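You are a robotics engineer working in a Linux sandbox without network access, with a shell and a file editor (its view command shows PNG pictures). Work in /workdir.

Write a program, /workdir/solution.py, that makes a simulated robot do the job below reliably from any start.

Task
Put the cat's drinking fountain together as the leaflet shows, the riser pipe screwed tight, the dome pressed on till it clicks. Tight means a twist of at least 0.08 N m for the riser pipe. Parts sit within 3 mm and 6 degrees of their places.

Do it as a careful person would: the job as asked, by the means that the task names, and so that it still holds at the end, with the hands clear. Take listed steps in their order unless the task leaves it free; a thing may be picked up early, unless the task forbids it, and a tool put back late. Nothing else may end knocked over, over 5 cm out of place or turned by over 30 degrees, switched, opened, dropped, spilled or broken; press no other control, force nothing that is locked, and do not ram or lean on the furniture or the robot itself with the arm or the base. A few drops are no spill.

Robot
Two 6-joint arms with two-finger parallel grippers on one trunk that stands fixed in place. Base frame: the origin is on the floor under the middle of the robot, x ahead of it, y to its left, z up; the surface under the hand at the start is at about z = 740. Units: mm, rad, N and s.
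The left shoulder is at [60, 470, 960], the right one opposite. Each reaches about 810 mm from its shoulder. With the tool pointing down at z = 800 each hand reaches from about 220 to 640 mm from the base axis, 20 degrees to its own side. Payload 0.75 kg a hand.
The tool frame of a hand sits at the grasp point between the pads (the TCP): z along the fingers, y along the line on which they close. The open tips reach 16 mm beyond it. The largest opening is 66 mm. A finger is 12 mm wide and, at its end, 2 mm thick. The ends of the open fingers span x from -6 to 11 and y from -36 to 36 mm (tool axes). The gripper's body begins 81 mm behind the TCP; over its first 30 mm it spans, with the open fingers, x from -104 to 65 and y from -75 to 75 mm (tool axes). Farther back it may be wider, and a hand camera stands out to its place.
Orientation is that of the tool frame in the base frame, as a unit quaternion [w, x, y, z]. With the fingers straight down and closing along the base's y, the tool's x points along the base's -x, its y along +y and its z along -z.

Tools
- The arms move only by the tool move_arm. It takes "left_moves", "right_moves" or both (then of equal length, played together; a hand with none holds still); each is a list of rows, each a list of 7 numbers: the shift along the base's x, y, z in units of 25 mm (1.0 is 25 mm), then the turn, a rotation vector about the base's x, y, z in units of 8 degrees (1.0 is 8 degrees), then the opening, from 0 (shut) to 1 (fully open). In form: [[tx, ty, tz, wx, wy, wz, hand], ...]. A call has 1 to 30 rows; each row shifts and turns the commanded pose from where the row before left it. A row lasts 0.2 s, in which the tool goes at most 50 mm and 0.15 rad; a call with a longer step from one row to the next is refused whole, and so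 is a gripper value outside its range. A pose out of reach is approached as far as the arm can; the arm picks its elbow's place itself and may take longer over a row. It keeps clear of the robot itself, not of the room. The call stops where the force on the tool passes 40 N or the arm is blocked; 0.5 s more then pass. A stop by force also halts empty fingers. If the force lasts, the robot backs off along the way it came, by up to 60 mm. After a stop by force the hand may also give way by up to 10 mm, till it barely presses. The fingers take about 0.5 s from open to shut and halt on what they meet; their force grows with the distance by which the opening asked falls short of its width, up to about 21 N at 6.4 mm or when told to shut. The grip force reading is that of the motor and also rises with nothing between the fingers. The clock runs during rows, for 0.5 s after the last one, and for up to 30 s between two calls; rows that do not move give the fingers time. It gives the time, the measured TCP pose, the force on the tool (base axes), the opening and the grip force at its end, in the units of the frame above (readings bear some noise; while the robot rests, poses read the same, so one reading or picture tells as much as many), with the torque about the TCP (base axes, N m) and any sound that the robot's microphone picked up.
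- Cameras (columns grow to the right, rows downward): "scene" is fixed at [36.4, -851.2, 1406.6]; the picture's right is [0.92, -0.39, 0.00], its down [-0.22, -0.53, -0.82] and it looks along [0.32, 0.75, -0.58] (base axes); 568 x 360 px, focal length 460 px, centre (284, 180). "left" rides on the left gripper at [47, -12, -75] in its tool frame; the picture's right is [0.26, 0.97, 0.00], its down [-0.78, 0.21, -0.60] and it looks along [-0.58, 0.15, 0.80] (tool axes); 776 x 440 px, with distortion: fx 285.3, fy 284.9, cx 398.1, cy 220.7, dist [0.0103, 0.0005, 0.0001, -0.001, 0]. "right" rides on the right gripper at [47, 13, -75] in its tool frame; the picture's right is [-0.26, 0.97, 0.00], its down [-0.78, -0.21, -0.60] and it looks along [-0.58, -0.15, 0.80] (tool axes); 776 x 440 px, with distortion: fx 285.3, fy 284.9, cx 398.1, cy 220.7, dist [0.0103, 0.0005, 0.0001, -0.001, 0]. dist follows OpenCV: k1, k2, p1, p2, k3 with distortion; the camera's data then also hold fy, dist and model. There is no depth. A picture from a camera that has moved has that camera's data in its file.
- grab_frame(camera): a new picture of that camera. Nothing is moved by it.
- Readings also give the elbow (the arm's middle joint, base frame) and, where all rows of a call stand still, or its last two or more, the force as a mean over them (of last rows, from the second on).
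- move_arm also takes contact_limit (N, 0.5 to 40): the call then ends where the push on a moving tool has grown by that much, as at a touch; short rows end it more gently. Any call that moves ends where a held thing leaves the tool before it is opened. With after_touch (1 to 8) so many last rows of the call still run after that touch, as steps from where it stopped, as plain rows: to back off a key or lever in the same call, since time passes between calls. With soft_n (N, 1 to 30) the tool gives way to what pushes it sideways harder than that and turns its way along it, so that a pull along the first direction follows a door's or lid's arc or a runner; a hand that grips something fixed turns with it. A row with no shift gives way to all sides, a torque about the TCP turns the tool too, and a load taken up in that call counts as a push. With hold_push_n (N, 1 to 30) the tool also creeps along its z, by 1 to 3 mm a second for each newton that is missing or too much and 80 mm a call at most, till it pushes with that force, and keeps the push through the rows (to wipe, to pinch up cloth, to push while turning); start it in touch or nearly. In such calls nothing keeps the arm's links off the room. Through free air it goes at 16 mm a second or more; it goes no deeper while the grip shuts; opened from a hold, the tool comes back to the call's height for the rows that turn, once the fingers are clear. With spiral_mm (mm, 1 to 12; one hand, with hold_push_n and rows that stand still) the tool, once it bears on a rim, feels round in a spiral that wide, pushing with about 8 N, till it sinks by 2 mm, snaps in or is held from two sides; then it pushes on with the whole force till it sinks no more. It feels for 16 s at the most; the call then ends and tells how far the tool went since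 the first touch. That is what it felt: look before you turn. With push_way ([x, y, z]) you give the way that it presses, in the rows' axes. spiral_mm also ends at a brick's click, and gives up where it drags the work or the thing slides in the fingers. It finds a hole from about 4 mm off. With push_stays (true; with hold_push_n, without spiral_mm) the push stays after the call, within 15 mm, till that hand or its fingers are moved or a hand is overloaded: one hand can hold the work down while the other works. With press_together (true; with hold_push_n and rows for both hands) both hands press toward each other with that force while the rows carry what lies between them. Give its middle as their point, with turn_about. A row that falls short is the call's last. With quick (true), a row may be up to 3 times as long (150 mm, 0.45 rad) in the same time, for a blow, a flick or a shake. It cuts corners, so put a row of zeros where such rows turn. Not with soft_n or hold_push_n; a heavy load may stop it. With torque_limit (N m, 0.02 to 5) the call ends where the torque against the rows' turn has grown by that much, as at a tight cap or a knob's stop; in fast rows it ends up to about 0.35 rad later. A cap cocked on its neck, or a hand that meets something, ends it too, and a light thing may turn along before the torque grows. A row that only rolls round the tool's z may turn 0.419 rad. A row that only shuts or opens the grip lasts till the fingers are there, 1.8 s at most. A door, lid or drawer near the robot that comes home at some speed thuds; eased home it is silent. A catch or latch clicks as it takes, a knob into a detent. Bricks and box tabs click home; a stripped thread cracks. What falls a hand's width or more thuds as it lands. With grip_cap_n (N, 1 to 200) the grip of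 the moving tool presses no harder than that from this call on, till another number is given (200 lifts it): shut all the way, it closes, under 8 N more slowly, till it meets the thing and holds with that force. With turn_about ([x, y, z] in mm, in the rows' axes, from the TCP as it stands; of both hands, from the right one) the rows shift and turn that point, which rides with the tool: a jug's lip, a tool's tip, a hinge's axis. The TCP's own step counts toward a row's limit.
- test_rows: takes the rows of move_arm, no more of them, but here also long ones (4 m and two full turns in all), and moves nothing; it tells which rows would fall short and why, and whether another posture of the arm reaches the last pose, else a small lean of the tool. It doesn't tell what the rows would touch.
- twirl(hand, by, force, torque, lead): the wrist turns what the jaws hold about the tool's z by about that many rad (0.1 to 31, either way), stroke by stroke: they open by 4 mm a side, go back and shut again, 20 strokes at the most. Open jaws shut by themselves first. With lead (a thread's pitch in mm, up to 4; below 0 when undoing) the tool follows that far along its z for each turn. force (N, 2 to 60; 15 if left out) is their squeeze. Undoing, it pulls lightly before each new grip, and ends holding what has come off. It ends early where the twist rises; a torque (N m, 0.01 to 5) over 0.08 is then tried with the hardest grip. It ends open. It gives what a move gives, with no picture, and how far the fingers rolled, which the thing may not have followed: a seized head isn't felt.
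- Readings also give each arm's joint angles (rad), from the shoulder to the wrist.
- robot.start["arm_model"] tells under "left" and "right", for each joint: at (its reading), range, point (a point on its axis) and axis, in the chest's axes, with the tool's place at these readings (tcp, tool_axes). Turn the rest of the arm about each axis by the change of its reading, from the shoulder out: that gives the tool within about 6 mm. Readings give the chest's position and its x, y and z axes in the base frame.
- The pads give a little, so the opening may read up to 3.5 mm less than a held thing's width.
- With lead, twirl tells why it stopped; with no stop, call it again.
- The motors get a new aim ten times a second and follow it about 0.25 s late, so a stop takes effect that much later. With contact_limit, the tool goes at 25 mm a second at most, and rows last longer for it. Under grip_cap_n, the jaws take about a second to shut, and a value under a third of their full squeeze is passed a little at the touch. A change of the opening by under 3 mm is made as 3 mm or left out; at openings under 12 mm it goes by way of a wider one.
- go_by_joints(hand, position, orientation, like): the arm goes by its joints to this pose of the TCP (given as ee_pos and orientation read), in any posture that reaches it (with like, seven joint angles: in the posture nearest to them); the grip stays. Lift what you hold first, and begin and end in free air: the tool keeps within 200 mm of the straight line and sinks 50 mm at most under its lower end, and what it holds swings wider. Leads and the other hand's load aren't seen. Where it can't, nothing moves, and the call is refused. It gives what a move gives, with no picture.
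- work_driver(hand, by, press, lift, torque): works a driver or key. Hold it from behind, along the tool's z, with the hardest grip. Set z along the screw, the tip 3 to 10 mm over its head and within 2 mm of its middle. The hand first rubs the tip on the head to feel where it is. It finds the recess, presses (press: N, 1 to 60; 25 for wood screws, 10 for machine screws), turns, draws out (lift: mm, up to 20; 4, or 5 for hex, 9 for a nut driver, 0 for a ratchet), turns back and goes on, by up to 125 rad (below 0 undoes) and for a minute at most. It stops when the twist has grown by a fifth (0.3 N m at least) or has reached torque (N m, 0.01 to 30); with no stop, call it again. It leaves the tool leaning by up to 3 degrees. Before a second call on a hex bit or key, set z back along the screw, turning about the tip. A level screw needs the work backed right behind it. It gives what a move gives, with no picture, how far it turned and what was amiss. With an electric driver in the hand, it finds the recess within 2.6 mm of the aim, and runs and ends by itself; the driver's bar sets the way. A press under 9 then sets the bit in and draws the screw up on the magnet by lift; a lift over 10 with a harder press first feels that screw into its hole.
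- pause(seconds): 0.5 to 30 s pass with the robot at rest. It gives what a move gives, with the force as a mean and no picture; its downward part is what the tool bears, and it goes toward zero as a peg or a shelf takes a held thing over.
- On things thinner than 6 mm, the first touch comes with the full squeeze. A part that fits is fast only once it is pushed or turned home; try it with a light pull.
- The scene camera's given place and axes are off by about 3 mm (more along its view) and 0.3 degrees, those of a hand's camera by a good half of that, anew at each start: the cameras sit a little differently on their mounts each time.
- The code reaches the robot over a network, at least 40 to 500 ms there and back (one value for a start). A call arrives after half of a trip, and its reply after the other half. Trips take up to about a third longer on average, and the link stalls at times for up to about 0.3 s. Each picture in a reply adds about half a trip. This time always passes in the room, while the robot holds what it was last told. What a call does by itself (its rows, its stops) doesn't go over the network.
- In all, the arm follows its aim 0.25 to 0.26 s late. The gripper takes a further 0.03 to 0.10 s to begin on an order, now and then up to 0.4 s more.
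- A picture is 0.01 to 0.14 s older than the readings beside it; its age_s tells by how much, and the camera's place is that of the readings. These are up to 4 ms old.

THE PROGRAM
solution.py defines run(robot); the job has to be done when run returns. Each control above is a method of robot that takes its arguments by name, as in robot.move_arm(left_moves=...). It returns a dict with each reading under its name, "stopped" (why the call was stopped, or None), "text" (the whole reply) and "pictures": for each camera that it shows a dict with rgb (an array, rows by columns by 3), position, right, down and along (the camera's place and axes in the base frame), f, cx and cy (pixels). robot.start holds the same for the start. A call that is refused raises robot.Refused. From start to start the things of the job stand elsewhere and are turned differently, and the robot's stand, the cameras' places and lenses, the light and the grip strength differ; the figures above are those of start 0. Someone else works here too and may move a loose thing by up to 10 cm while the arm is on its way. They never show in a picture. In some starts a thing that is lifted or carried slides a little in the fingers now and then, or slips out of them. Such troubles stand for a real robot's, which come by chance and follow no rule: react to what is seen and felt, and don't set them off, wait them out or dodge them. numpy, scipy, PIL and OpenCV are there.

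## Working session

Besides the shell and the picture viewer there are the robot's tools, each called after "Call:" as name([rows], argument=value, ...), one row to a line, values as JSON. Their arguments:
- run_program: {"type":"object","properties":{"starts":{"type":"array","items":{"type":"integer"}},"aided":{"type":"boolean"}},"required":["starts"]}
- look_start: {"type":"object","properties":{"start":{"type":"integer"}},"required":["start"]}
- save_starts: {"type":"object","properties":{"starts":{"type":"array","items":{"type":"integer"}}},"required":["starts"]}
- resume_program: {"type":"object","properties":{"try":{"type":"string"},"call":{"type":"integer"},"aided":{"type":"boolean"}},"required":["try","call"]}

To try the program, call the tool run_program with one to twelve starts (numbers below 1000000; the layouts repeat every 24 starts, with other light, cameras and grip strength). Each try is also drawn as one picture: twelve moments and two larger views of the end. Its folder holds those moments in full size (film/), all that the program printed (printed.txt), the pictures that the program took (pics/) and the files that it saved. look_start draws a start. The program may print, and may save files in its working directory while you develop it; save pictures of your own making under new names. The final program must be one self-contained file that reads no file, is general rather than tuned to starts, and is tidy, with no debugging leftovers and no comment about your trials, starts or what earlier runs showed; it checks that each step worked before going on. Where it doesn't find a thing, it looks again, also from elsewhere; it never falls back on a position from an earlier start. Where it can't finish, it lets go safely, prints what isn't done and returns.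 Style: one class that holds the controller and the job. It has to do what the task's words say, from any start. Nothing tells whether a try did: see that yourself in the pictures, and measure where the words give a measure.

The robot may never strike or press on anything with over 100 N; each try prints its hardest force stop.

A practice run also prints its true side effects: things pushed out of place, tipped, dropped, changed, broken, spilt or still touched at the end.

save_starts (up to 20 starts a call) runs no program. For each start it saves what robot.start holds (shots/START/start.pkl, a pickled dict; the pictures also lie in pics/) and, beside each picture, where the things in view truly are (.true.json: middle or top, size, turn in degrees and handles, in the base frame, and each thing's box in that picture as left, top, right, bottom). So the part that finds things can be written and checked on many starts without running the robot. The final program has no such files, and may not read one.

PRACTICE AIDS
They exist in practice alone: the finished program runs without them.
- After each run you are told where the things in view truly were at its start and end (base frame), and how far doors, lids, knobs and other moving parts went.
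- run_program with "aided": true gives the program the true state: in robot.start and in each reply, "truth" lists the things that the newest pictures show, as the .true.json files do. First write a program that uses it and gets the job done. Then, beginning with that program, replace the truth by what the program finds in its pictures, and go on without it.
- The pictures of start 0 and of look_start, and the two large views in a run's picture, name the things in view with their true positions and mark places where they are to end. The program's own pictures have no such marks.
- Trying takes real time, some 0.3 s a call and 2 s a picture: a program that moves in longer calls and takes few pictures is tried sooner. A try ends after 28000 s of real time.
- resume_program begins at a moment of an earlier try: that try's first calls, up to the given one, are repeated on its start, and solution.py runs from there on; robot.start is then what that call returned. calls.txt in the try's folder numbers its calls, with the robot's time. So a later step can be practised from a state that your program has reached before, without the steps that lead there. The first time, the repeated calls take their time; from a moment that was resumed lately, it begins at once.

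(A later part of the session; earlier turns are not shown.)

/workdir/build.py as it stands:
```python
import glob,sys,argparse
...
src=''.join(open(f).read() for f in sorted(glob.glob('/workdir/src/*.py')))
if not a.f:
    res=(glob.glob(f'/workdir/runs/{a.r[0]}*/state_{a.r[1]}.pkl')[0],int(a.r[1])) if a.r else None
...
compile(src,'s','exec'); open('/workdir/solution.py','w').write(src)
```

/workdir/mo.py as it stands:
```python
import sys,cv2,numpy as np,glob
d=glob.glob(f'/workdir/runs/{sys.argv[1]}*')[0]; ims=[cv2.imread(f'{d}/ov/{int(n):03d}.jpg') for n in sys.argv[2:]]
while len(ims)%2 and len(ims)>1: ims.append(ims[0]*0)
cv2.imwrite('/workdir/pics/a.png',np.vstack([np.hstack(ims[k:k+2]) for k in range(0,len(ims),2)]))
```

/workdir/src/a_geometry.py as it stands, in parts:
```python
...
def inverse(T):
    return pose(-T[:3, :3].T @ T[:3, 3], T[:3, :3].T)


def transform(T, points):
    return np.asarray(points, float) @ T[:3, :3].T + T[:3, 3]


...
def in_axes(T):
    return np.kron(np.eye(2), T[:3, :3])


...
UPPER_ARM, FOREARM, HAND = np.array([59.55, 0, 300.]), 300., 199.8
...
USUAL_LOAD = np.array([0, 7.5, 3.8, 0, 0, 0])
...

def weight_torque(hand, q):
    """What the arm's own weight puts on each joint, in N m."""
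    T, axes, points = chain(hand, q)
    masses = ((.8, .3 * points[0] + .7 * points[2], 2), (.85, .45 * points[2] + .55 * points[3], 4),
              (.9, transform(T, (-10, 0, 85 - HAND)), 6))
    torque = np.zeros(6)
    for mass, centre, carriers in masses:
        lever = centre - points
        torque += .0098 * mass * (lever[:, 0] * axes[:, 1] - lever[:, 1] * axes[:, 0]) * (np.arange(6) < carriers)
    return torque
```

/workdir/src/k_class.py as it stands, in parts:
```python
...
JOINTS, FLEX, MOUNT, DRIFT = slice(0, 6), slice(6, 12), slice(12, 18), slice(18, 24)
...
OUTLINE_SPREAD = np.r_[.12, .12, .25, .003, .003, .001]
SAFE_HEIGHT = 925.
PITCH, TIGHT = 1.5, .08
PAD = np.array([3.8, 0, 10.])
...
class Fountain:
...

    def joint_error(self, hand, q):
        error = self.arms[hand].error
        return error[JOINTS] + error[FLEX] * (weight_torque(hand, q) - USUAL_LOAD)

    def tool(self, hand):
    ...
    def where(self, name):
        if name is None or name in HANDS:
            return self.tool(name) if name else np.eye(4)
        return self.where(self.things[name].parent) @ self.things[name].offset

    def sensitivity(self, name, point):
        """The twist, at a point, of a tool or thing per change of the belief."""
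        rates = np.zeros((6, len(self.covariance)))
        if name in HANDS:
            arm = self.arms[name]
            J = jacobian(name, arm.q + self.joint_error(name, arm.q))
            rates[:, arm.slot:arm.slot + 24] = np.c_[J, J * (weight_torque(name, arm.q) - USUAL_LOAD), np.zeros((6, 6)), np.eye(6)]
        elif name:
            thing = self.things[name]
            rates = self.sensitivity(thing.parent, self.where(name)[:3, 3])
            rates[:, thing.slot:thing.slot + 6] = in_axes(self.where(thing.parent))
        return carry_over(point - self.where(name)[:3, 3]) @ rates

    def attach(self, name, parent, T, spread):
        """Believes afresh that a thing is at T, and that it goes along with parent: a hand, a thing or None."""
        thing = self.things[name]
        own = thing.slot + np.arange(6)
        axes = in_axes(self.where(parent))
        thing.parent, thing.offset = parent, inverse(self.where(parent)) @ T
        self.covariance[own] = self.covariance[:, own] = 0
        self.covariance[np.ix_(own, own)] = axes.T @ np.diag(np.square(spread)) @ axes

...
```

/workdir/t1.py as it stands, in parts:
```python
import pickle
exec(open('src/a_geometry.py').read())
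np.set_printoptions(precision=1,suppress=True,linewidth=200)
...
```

```bash
cd /workdir; cat runs/023_start0/printed.txt | cut -c1-170 | head -110
```

```text
=== pipe at call 136, t 243.4
=== put pipe at call 136, t 243.4
   [137] right at [298.6 -34.  890.5] miss [-0.3 -0.   1.1  0.2  0.   0. ] gap 14.8 F [0.4, 1.1, 2.2] t 248.4 
   [138] right saw basin:134/0.87 pipe:62/0.98 S 11 cam [-0.6 -0.6  0.6 -0.1  0.  -0. ]
   [139] right at [297.6 -35.1 871.9] miss [-1.4  0.3 -1.5 -0.1  0.1 -0.1] gap 14.8 F [1.0, 1.7, 3.4] t 250.5 
   [140] right saw basin:127/0.94 pipe:62/0.98 foam 2:40/0.82 S 28 cam [-0.5 -0.3  0.3 -0.1  0.  -0. ]
      pipe off seat [-1.7  0.3 12.9 -0.1  0.1 -0.1]
   [141] right at [297.5 -35.5 872.1] miss [-1.3  0.1 -1.2 -0.1  0.3 -0. ] gap 14.8 F [1.2, 3.0, -1.9] t 252.2 
   [142] right saw basin:129/0.86 pipe:62/0.98 foam 2:39/0.82 S 4 cam [-0.1 -0.1  0.2 -0.  -0.  -0. ]
      pipe off seat [-1.5  0.2 13.3 -0.1  0.3  0. ]
   [143] right at [298.7 -35.3 872.5] miss [ 0.   0.3 -0.7 -0.  -0.   0.2] gap 14.8 F [3.7, 6.3, -1.4] t 253.9 
   [144] right saw basin:140/0.81 pipe:62/0.98 foam 2:39/0.85 S 4 cam [ 0.1  0.1  0.1 -0.  -0.  -0. ]
      pipe off seat [-0.1  0.5 13.6  0.  -0.   0.1]
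   [145] right at [298.8 -34.3 863.5] miss [ 0.2  1.4  3.3  0.2 -0.1  0.1] gap 14.8 F [1.5, 2.3, 6.2] t 256.3 
   [146] right saw basin:125/0.89 pipe:62/1.00 foam 2:42/0.86 S 9 cam [-0.  -0.   0.1  0.  -0.  -0. ]
      pipe off seat [ 0.   0.9  4.  -0.5  0.3  0.1]
   [147] right grip 26 gap 25.8 0.0
   [148] right at [301.7 -31.5 864.1] miss [ 1.3  0.1 -0.5 -0.3 -0.1 -0.3] gap 25.8 F [-4.2, -7.7, 0.0] t 263.2 
   [149] right saw basin:157/0.64 pipe:91/0.95 foam 1:41/1.00 S 12 cam [ 0.2  0.   0.7  0.  -0.   0. ]
      [152] twist 0.0 0.063
   [153] right grip 0 gap 14.8 14.4
      [154] twist 1.15 0.09
      [155] twist 2.3 0.14
      [160] twist 2.8 0.096
      [161] twist 3.45 0.03
      [162] twist 4.6 0.1
   [163] right grip 26 gap 25.8 0.1
   [165] right at [300.1 -31.6 866.1] miss [ 0.3 -0.4  1.3 -0.1  0.1 -0.2] gap 25.8 F [-3.8, -7.0, 0.4] t 297.9 
   [166] right saw basin:156/0.68 pipe:87/0.95 foam 1:41/0.93 S 7 cam [ 0.2  0.   0.8 -0.   0.  -0. ]
      [169] twist 0.0 0.037
   [170] right grip 0 gap 14.8 13.6
      [171] twist 1.15 0.09
      [172] twist 2.3 0.09
      [173] twist 3.45 0.09
      [174] twist 4.6 0.081
   [175] right grip 26 gap 25.8 0.0
   [177] right at [300.1 -32.1 864.4] miss [ 0.4 -0.4  0.3 -0.1 -0.1 -0.1] gap 25.8 F [0.7, -1.2, -0.7] t 326.2 
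   [178] right saw basin:168/0.58 pipe:88/0.98 foam 1:41/0.85 pump:48/0.77 S 11 cam [ 0.4  0.   0.3  0.   0.1 -0. ]
      [181] twist 0.0 0.057
   [182] right grip 0 gap 14.8 14.4
      [183] twist 1.15 0.11
      [184] twist 2.3 0.11
      [185] twist 3.45 0.09
      [186] twist 4.6 0.11
   [187] right grip 26 gap 25.8 0.0
   [189] right at [301.3 -30.1 864.4] miss [ 1.4  1.4  1.3  0.2 -0.2  0. ] gap 25.8 F [-0.2, -1.3, 1.3] t 354.4 
   [190] right saw basin:171/0.63 pipe:77/0.94 foam 1:41/0.98 pump:46/0.80 S 8 cam [ 0.1 -0.1  0.3 -0.   0.1 -0. ]
   [191] right at [300.3 -32.2 861.2] miss [-0.  -0.9 -0.8 -0.   0.1  0. ] gap 25.8 F [1.9, 5.3, 0.5] t 356.1 
   [192] right saw basin:170/0.71 pipe:79/0.96 foam 1:42/0.98 pump:48/0.79 S 5 cam [ 0.2 -0.1  0.1 -0.   0.1 -0. ]
      [195] twist 0.0 0.073
   [196] right grip 0 gap 14.8 14.3
      [197] twist 1.15 0.1
      [198] twist 2.3 0.2
      [203] twist 2.8 0.214
   [204] right grip 23 gap 22.9 0.0
   [205] right at [299.5 -31.6 904.7] miss [-0.9 -0.7 -2.2  0.2  0.2  0.1] gap 22.9 F [-1.0, 0.2, -2.7] t 378.3 
   [206] right at [298.9 -33.1 927.9] miss [-0.6 -1.5 -1.8 -0.1  0.1 -0.1] gap 66.1 F [0.3, 0.4, -4.3] t 379.6 
   [207] right saw basin:183/0.84 deck:277/0.90 saucer:32/0.94 filter 2:26/0.96 pipe:42/1.00 foam 1:19/0.74 foam 2:30/0.80 S 7 cam [-0.2 -0.1  0.3  0.1  0.   0. ]
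      pipe off seat [ 0.2  0.9  0.4 -0.5  0.7  0.1]
      truth foam 2 [288.0, -66.0, 761.0] [746.0, 776.0] -102.0 0 err [4.5 1.  1. ] -0.1
      truth pipe [295.0, -33.0, 826.0] [778.0, 873.0] 142.0 0 err [4.4 1.1 1.7] 86.1
      truth deck [603.0, 207.0, 752.0] [744.0, 761.0] -90.0 0 err [3.  1.9 0.1] 0.3
=== deck at call 207, t 379.6
   plan deck left cost 34 lean 0.2 seat [ 0.  0. 40.] 0.0 room 50 6.3
   [208] right at [ 291.9 -400.7  989.6] miss [ 1.7 -0.8 -0.2 -0.  -0.4 -0.4] gap 66.1 F [4.5, 2.4, 0.9] t 383.6 
   [209] left at [301.4 -35.9 908.7] miss [ 1.1 -2.5  2.4  0.  -0.3  0.3] gap 66.1 F [-0.2, -2.2, 2.8] t 387.9 
   [210] left saw basin:141/0.81 deck:50/1.00 saucer:54/0.98 pipe:56/1.00 foam 1:20/1.00 foam 2:22/0.77 S 8 cam [-0.7  0.5  0.8 -0.   0.  -0. ]
   plan deck left cost 34 lean 0.2 seat [ 0.  0. 40.] 0.0 room 50 6.3
   [211] left at [609.4 203.5 816.8] miss [ 1.9 -3.8  4.7 -0.6 -1.1  0. ] gap 66.1 F [-5.8, 2.6, 0.5] t 393.7 
   [212] left saw deck:440/0.96 S 3 cam [-0.2 -0.1 -0.3  0.  -0.1  0. ]
   [213] left at [605.3 207.5 780.4] miss [-2.1 -0.5 -1.4 -0.3 -0.1 -0.3] gap 46.1 F [-11.1, 5.2, 1.2] t 395.7 
   [214] left saw deck:420/0.87 S 1 cam [-0.   0.  -0.1 -0.  -0.   0. ]
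   [215] left at [607.3 207.2 766.4] miss [-0.2 -0.6 -1.3 -0.   0.2  0.2] gap 45.8 F [-10.4, 4.4, 5.2] t 397.6 
   [216] left grip 0 gap 29.0 21.5
   [217] left at [607.5 208.7 785.3] miss [-1.5  1.2 -6.5  0.4  0.5 -0.2] gap 29.0 F [2.5, -1.4, -4.8] t 400.6 
   [218] left at [605. 210. 807.] miss [-2.6  1.4 -8.2  0.4  0.6 -0.1] gap 29.0 F [-0.5, -0.1, -5.3] t 402.3 
   [219] left saw deck:362/0.73 S 5 cam [-0.  0. -0.  0.  0.  0.]
      truth foam 2 [288.0, -66.0, 761.0] [746.0, 776.0] -102.0 0 err [4.4 0.6 1. ] -0.1
      truth pipe [295.0, -33.0, 826.0] [778.0, 873.0] 142.0 0 err [4.4 0.9 1.5] 86.1
      truth deck [601.0, 209.0, 793.0] [782.0, 804.0] -90.0 1 err [2.9 2.4 2.7] -0.0
=== put deck at call 219, t 402.3
      truth foam 2 [288.0, -66.0, 761.0] [746.0, 776.0] -102.0 0 err [4.4 0.6 1. ] -0.1
      truth pipe [295.0, -33.0, 826.0] [778.0, 873.0] 142.0 0 err [4.4 0.9 1.5] 86.1
      truth deck [601.0, 209.0, 793.0] [782.0, 804.0] -90.0 1 err [2.9 2.4 2.7] -0.0
=== end at call 219, t 402.3
[ 27.8  -2.4  -1.9 -60.8  -1.3 -23.5   0.    0.2  -0.2   3.    0.9   0.    0.    2.3  -1.3   2.3  -0.1  -1.5  -0.1  -0.   -0.1  -0.1  -0.7   0. ] [ 0.  -6.6 -0.1  0.7 -0.
[ -4.4  -8.2   5.3  20.  -33.7 -54.1   0.    0.1   1.    5.7   1.3   0.   -1.    0.7   0.5   0.8  -2.2   0.6  -0.   -0.    0.    0.1   0.    0. ] [ 3.4 -3.9  0.7 -3.4  1.
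```

```bash
cd /workdir; python mo.py 023 210 212 214 219
```

```text
(no output)
```

View /workdir/pics/a.png

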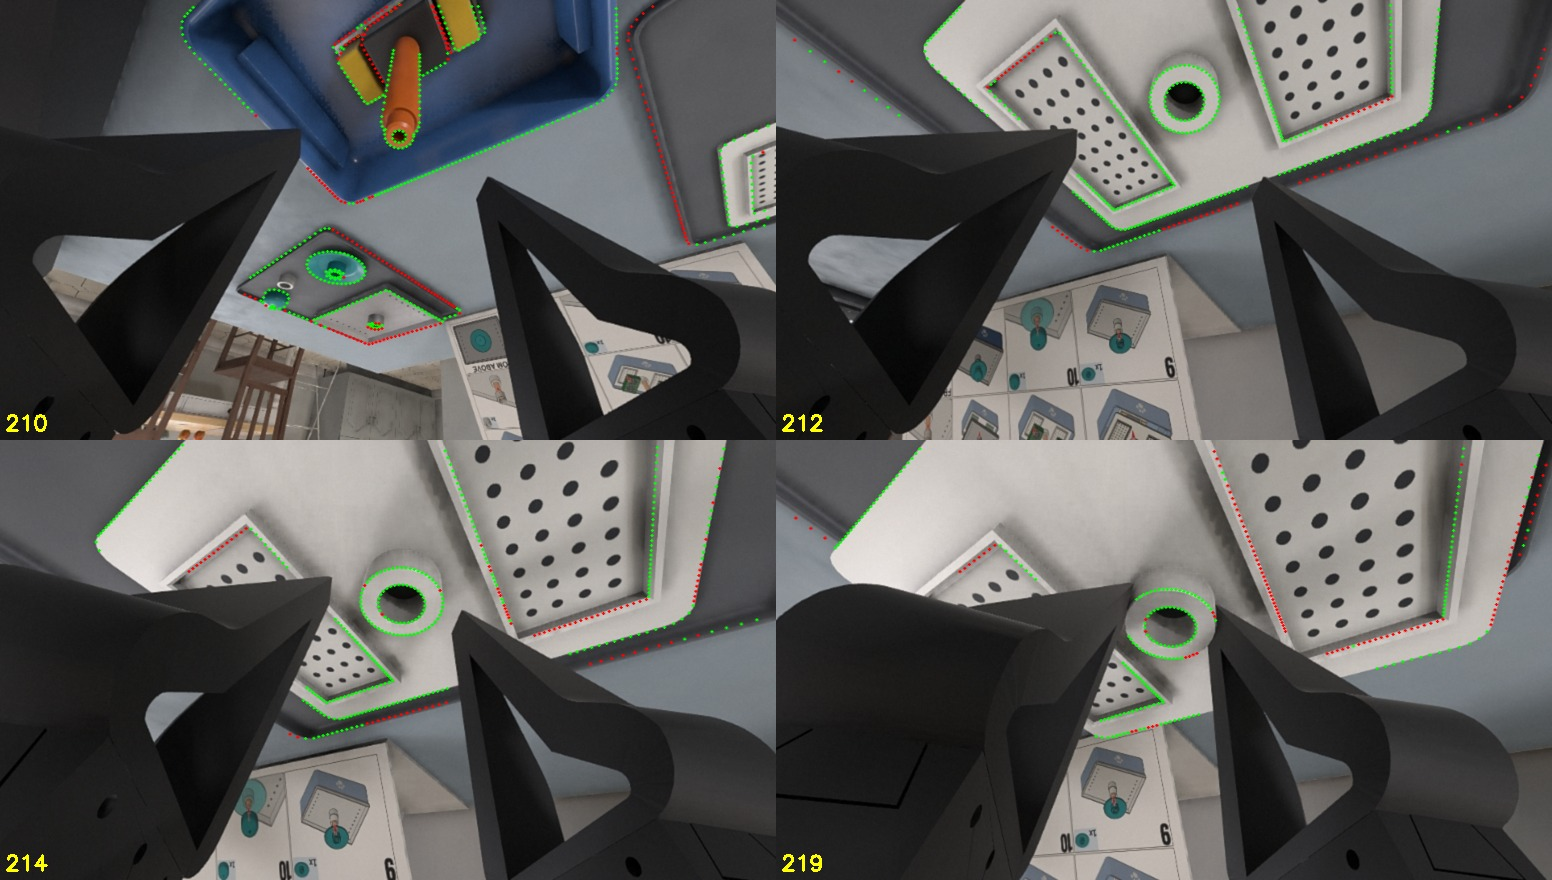

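```bash
cd /workdir; python - <<'E'
p='src/a_geometry.py'; s=open(p).read()
s=s.replace('''def weight_torque(hand, q):
    """What the arm's own weight puts on each joint, in N m."""''','''def weight_torque(hand, q, load=0.):
    """What the weights of the arm and of a load in kg put on each joint, in N m."""''')
s=s.replace("(.9, transform(T, (-10, 0, 85 - HAND)), 6))","(.9, transform(T, (-10, 0, 85 - HAND)), 6), (load, T[:3, 3], 6))")
open(p,'w').write(s)
p='src/k_class.py'; s=open(p).read()
s=s.replace("""    def joint_error(self, hand, q):
        error = self.arms[hand].error
        return error[JOINTS] + error[FLEX] * (weight_torque(hand, q) - USUAL_LOAD)
""","""    def weight(self, hand, q):
        return weight_torque(hand, q, sum(MASSES.get(name, 0) for name, thing in self.things.items() if thing.parent == hand))

    def joint_error(self, hand, q):
        error = self.arms[hand].error
        return error[JOINTS] + error[FLEX] * (self.weight(hand, q) - USUAL_LOAD)
""").replace("J * (weight_torque(name, arm.q) - USUAL_LOAD)","J * (self.weight(name, arm.q) - USUAL_LOAD)")
s=s.replace("SAFE_HEIGHT = 925.\n","MASSES = {'pump': .07, 'deck': .13, 'dish': .13}\nSAFE_HEIGHT = 925.\n")
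s=s.replace("""        axes = in_axes(self.where(parent))
        thing.parent, thing.offset = parent, inverse(self.where(parent)) @ T
""","""        base = self.where(parent)
        axes = in_axes(base)
        thing.parent, thing.offset = parent, inverse(base) @ T
""")
open(p,'w').write(s)
p='src/m_motion.py'; s=open(p).read()
s=s.replace("weight_torque(hand,","self.weight(hand,")
open(p,'w').write(s)
E
python build.py -r 023 219 -s "put filter 1"
```

```text
(no output)
```

Call:
resume_program(try="023_start0", call=219, aided=true)

```text
start 0: the program ran to its end; ended at 442 s after 32 calls; force stops 0; side effects: none; picture: runs/024_start0/film.png
truly, at the start (base frame, mm): fountain basin middle [585.0, -87.0, 771.0], turned 80.0 degrees; water pump middle [485.0, 124.0, 764.0], turned -82.0 degrees; foam block middle [426.0, 218.0, 759.0], turned 63.0 degrees; foam block middle [417.0, 107.0, 759.0], turned -84.0 degrees; filter deck middle [603.0, 207.0, 752.0], turned -90.0 degrees; carbon filter middle [452.0, 300.0, 751.0], turned -93.0 degrees; carbon filter middle [273.0, 160.0, 747.0], turned 143.0 degrees; drinking dish middle [600.0, -373.0, 757.0], turned -90.0 degrees; spacer middle [325.0, -378.0, 751.0], turned 77.0 degrees; cascade saucer middle [448.0, -301.0, 753.0], turned -90.0 degrees; riser pipe middle [423.0, -395.0, 791.0], turned -90.0 degrees; bubbler dome middle [445.0, -465.0, 755.0], turned -90.0 degrees; dish tray middle [535.0, -373.0, 749.0], turned -90.0 degrees; filter tray middle [535.0, 207.0, 745.0], turned -90.0 degrees
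truly, at the end (base frame, mm): fountain basin middle [295.0, -33.0, 771.0], turned 78.0 degrees; filter deck middle [296.0, -34.0, 790.0], turned -102.0 degrees; carbon filter middle [452.0, 300.0, 751.0], turned -93.0 degrees; carbon filter middle [273.0, 160.0, 747.0], turned 143.0 degrees; drinking dish middle [600.0, -373.0, 757.0], turned -90.0 degrees; spacer middle [325.0, -378.0, 751.0], turned 77.0 degrees; cascade saucer middle [448.0, -301.0, 753.0], turned -90.0 degrees; riser pipe middle [295.0, -33.0, 826.0], turned 142.0 degrees; bubbler dome middle [445.0, -465.0, 755.0], turned -90.0 degrees; dish tray middle [535.0, -373.0, 749.0], turned -90.0 degrees; filter tray middle [535.0, 207.0, 745.0], turned -90.0 degrees
-0.8  1.  25.4 -0.1  0.1  0.1]
   [241] left at [298.8 -30.9 828.5] miss [-0.5  0.9 -0.8  0.   0.1  0.1] gap 29.0 F [-4.2, 9.2, 0.0] t 431.1 
   [242] left saw basin:27/1.00 deck:279/0.72 pipe:88/0.92 S 1 cam [-0.  -0.   0.1  0.   0.  -0. ]
      deck off seat [-0.7  1.  26.3 -0.   0.1  0.1]
   [243] left at [298.9 -31.2 828.6] miss [-0.5  0.6 -0.7 -0.   0.1  0.1] gap 29.0 F [-3.0, 8.9, -0.1] t 432.7 
   [244] left saw basin:26/1.00 deck:279/0.73 pipe:88/0.93 S 1 cam [-0.   0.1  0.1  0.   0.   0. ]
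      deck off seat [-0.6  0.8 26.3 -0.   0.1  0.2]
   [245] left at [299.3 -31.9 813.6] miss [-0.2  0.1 -2.6  0.1 -0.2 -0.2] gap 29.0 F [-2.7, 2.7, 1.5] t 435.1 
   [246] left saw basin:53/0.91 deck:272/0.73 pipe:94/0.83 S 15 cam [-0.1  0.1 -0.   0.  -0.   0. ]
      deck off seat [-0.5  0.7 11.   1.9 -0.6  0.4]
   [247] left at [300.5 -32.9 805. ] miss [ 0.5 -1.2  5.6  0.1 -0.5 -0.2] gap 29.0 F [-1.1, -0.8, 14.0] t 437.4 
   [248] left grip 37 gap 36.8 0.0
   [249] left at [298.7 -34.1 850.5] miss [-0.   1.4  0.2  0.  -0.1 -0.1] gap 37.1 F [-0.5, -0.3, -3.2] t 440.3 
   [250] left at [298.5 -33.5 875.9] miss [-0.1  0.6  0.4  0.1  0.  -0. ] gap 66.1 F [0.0, -0.1, -4.1] t 441.6 
   [251] left saw basin:116/0.78 deck:367/0.91 saucer:54/0.96 pipe:69/0.96 S 5 cam [-0.1 -0.   0.3 -0.  -0.  -0. ]
      deck off seat [ 0.8 -0.6  2.9  0.1  0.4 -0.2]
Traceback (most recent call last):
  File "solution.py", line 1408, in run
    try: f.work()
         ~~~~~~^^
  File "solution.py", line 1321, in work
    self.install(name)
    ~~~~~~~~~~~~^^^^^^
  File "solution.py", line 1400, in install
    super().install(name)
    ~~~~~~~~~~~~~~~^^^^^^
  File "solution.py", line 1311, in install
    raise RuntimeError(f"I can't fit the {name}")
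RuntimeError: I can't fit the deck
      truth foam 2 [288.0, -67.0, 761.0] [746.0, 776.0] -102.0 0 err [4.9 0.9 1. ] -0.2
      truth pipe [295.0, -33.0, 826.0] [778.0, 873.0] 142.0 0 err [ 5.  -0.1  1.5] 86.0
      truth deck [296.0, -34.0, 790.0] [782.0, 799.0] -102.0 0 err [4.8 0.3 0.7] 0.0
=== end at call 251, t 441.6
[ 27.6  -2.6  -1.9 -60.7  -1.2 -23.6   0.    0.2  -0.4   2.6   2.1   0.    0.    2.3  -1.4   2.2   0.   -1.5  -0.3   0.    0.7   0.4  -0.3  -0.7] [ -3.7  -1.9 -10.3   1.2   3.7   0.8   3.9  16.2   8.    1.1   3.9   2.6]
[ -4.4  -8.2   5.4  20.  -33.7 -54.2   0.    0.1   1.1   5.7   1.2   0.   -1.    0.7   0.5   0.9  -2.3   0.6  -0.   -0.    0.    0.1   0.    0. ] [ 3.4 -3.9  0.7 -3.4  1.2 -0.1  3.6  9.4  8.8  1.1  3.5  4.9]
```

```bash
cd /workdir; cat runs/024_start0/printed.txt | cut -c1-170 | head -80
```

```text
=== deck at call 219, t 402.5
=== put deck at call 219, t 402.5
   [220] left at [301.  -30.3 913.6] miss [ 1.1  2.7 -1.8  0.2  0.1 -0. ] gap 29.0 F [1.4, -1.6, 1.8] t 407.7 
   [221] left saw deck:363/0.78 S 13 cam [-0.   0.1 -0.   0.   0.   0. ]
   [222] left at [300.4 -29.1 898.6] miss [ 1.2  2.7 -1.6  0.2  0.1  0.4] gap 29.0 F [0.2, -0.9, 1.5] t 409.7 
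   [223] left saw deck:361/0.78 S 1 cam [-0.  0. -0.  0.  0.  0.]
      deck off seat [ 1.3  2.9 96.6  0.2  0.1  0.4]
   [224] left at [299.2 -28.9 896.7] miss [ 0.1  2.8 -3.5  0.6  0.3  0.3] gap 29.0 F [-4.0, 9.5, -1.7] t 411.3 
   [225] left saw deck:361/0.78 S 0 cam [-0.  0. -0.  0.  0.  0.]
      deck off seat [-0.1  3.1 94.2  0.7  0.3  0.3]
   [226] left at [299.5 -31.1 901.8] miss [ 0.4  0.6  1.6  0.1  0.1 -0.1] gap 29.0 F [1.7, -2.8, -4.1] t 413.0 
   [227] left saw deck:361/0.78 S 0 cam [-0.  0. -0.  0.  0. -0.]
      deck off seat [  0.7   0.5 100.    0.    0.   -0.1]
   [228] left at [300.  -30.5 886.7] miss [ 0.9  1.2 -0.5  0.1  0.   0.1] gap 29.0 F [1.3, -2.0, 0.7] t 415.5 
   [229] left saw deck:361/0.78 pipe:21/0.95 S 0 cam [ 0.   0.   0.1 -0.  -0.  -0. ]
      deck off seat [ 0.5  1.1 84.2  0.2  0.   0. ]
    tuck deck 82 0
   [230] left at [297.3 -28.1 892.4] miss [0.6 0.  1.4 0.1 0.1 0.3] gap 29.0 F [4.9, -8.9, -1.9] t 417.5 
   [231] left saw deck:361/0.78 S 0 cam [ 0. -0.  0. -0. -0.  0.]
   [232] left at [296.5 -27.4 880.9] miss [-0.3  0.6 -1.6 -0.  -0.  -0. ] gap 29.0 F [-0.2, -1.4, 1.5] t 419.7 
   [233] left at [297.9 -30.3 882.1] miss [ 0.2 -1.  -0.4 -0.4 -0.1  0. ] gap 29.0 F [-3.7, 8.3, -1.8] t 421.2 
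   [234] left at [300.3 -32.1 880.2] miss [ 1.1 -0.5 -1.  -0.6 -0.4 -0.1] gap 29.0 F [-4.7, 10.0, -1.7] t 423.2 
   [235] left at [299.9 -31.4 874.8] miss [ 0.8  0.2 -1.4 -0.  -0.1  0. ] gap 29.0 F [-1.4, 4.0, 1.1] t 424.8 
   [236] left saw deck:351/0.77 saucer:16/0.81 pipe:32/0.84 S 1 cam [-0.1 -0.2  0.2 -0.   0.  -0. ]
      deck off seat [ 0.7  0.2 72.8 -0.  -0.2  0. ]
   [237] left at [298.7 -30.9 828.4] miss [-0.7  0.5 -0.9 -0.2  0.   0.3] gap 29.0 F [0.7, -1.7, 1.7] t 427.8 
   [238] left saw basin:26/1.00 deck:281/0.72 pipe:88/0.95 S 3 cam [-0.2  0.2  0.4  0.   0.  -0. ]
      deck off seat [-0.7  0.9 26.5 -0.2  0.   0.1]
   [239] left at [298.6 -30.5 827.8] miss [-0.9  1.3 -1.5 -0.2  0.1  0.2] gap 29.0 F [-3.2, 7.2, 0.5] t 429.4 
   [240] left saw basin:27/1.00 deck:281/0.72 pipe:90/0.91 S 3 cam [ 0.  -0.1  0.2  0.   0.  -0. ]
      deck off seat [-0.8  1.  25.4 -0.1  0.1  0.1]
   [241] left at [298.8 -30.9 828.5] miss [-0.5  0.9 -0.8  0.   0.1  0.1] gap 29.0 F [-4.2, 9.2, 0.0] t 431.1 
   [242] left saw basin:27/1.00 deck:279/0.72 pipe:88/0.92 S 1 cam [-0.  -0.   0.1  0.   0.  -0. ]
      deck off seat [-0.7  1.  26.3 -0.   0.1  0.1]
   [243] left at [298.9 -31.2 828.6] miss [-0.5  0.6 -0.7 -0.   0.1  0.1] gap 29.0 F [-3.0, 8.9, -0.1] t 432.7 
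   [244] left saw basin:26/1.00 deck:279/0.73 pipe:88/0.93 S 1 cam [-0.   0.1  0.1  0.   0.   0. ]
      deck off seat [-0.6  0.8 26.3 -0.   0.1  0.2]
   [245] left at [299.3 -31.9 813.6] miss [-0.2  0.1 -2.6  0.1 -0.2 -0.2] gap 29.0 F [-2.7, 2.7, 1.5] t 435.1 
   [246] left saw basin:53/0.91 deck:272/0.73 pipe:94/0.83 S 15 cam [-0.1  0.1 -0.   0.  -0.   0. ]
      deck off seat [-0.5  0.7 11.   1.9 -0.6  0.4]
   [247] left at [300.5 -32.9 805. ] miss [ 0.5 -1.2  5.6  0.1 -0.5 -0.2] gap 29.0 F [-1.1, -0.8, 14.0] t 437.4 
   [248] left grip 37 gap 36.8 0.0
   [249] left at [298.7 -34.1 850.5] miss [-0.   1.4  0.2  0.  -0.1 -0.1] gap 37.1 F [-0.5, -0.3, -3.2] t 440.3 
   [250] left at [298.5 -33.5 875.9] miss [-0.1  0.6  0.4  0.1  0.  -0. ] gap 66.1 F [0.0, -0.1, -4.1] t 441.6 
   [251] left saw basin:116/0.78 deck:367/0.91 saucer:54/0.96 pipe:69/0.96 S 5 cam [-0.1 -0.   0.3 -0.  -0.  -0. ]
      deck off seat [ 0.8 -0.6  2.9  0.1  0.4 -0.2]
Traceback (most recent call last):
  File "solution.py", line 1408, in run
    try: f.work()
         ~~~~~~^^
  File "solution.py", line 1321, in work
    self.install(name)
    ~~~~~~~~~~~~^^^^^^
  File "solution.py", line 1400, in install
    super().install(name)
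    ~~~~~~~~~~~~~~~^^^^^^
  File "solution.py", line 1311, in install
    raise RuntimeError(f"I can't fit the {name}")
RuntimeError: I can't fit the deck
      truth foam 2 [288.0, -67.0, 761.0] [746.0, 776.0] -102.0 0 err [4.9 0.9 1. ] -0.2
      truth pipe [295.0, -33.0, 826.0] [778.0, 873.0] 142.0 0 err [ 5.  -0.1  1.5] 86.0
      truth deck [296.0, -34.0, 790.0] [782.0, 799.0] -102.0 0 err [4.8 0.3 0.7] 0.0
=== end at call 251, t 441.6
[ 27.6  -2.6  -1.9 -60.7  -1.2 -23.6   0.    0.2  -0.4   2.6   2.1   0.    0.    2.3  -1.4   2.2   0.   -1.5  -0.3   0.    0.7   0.4  -0.3  -0.7] [ -3.7  -1.9 -10.3   1.2
[ -4.4  -8.2   5.4  20.  -33.7 -54.2   0.    0.1   1.1   5.7   1.2   0.   -1.    0.7   0.5   0.9  -2.3   0.6  -0.   -0.    0.    0.1   0.    0. ] [ 3.4 -3.9  0.7 -3.4  1.
```

```bash
cd /workdir; ls; wc -l src/*.py; cat build.py
```

```text
ba.py
ba2.py
base_ex.py
build.py
data.py
dev.py
dev1.py
e1.py
kin.py
mo.py
mont.py
off.py
old
par.json
pics
runs
shapes.py
shots
solution.py
src
start0
summ.py
summ.txt
t1.py
t2.py
t3.py
t4.py
t5.py
t6.py
t7.py
t8.py
t9.py
tr.pkl
util.py
vis.py
  174 src/a_geometry.py
  130 src/b_shapes.py
  242 src/c_vision.py
  303 src/k_class.py
  107 src/m_motion.py
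  150 src/p_job.py
  206 src/q_parts.py
    9 src/z_run.py
 1321 total
import glob,sys,argparse
a=argparse.ArgumentParser(); a.add_argument('-r',nargs=2); a.add_argument('-s'); a.add_argument('-e'); a.add_argument('-v',action='store_true'); a.add_argument('-f',action='store_true'); a=a.parse_args()
src=''.join(open(f).read() for f in sorted(glob.glob('/workdir/src/*.py')))
if not a.f:
    res=(glob.glob(f'/workdir/runs/{a.r[0]}*/state_{a.r[1]}.pkl')[0],int(a.r[1])) if a.r else None
    src+=f'\nRESUME={res!r}; STOP={a.s!r}; VERBOSE={a.v}; EXP={a.e!r}\n'+open('/workdir/dev.py').read()+(open(a.e).read() if a.e else '')
compile(src,'s','exec'); open('/workdir/solution.py','w').write(src)
```

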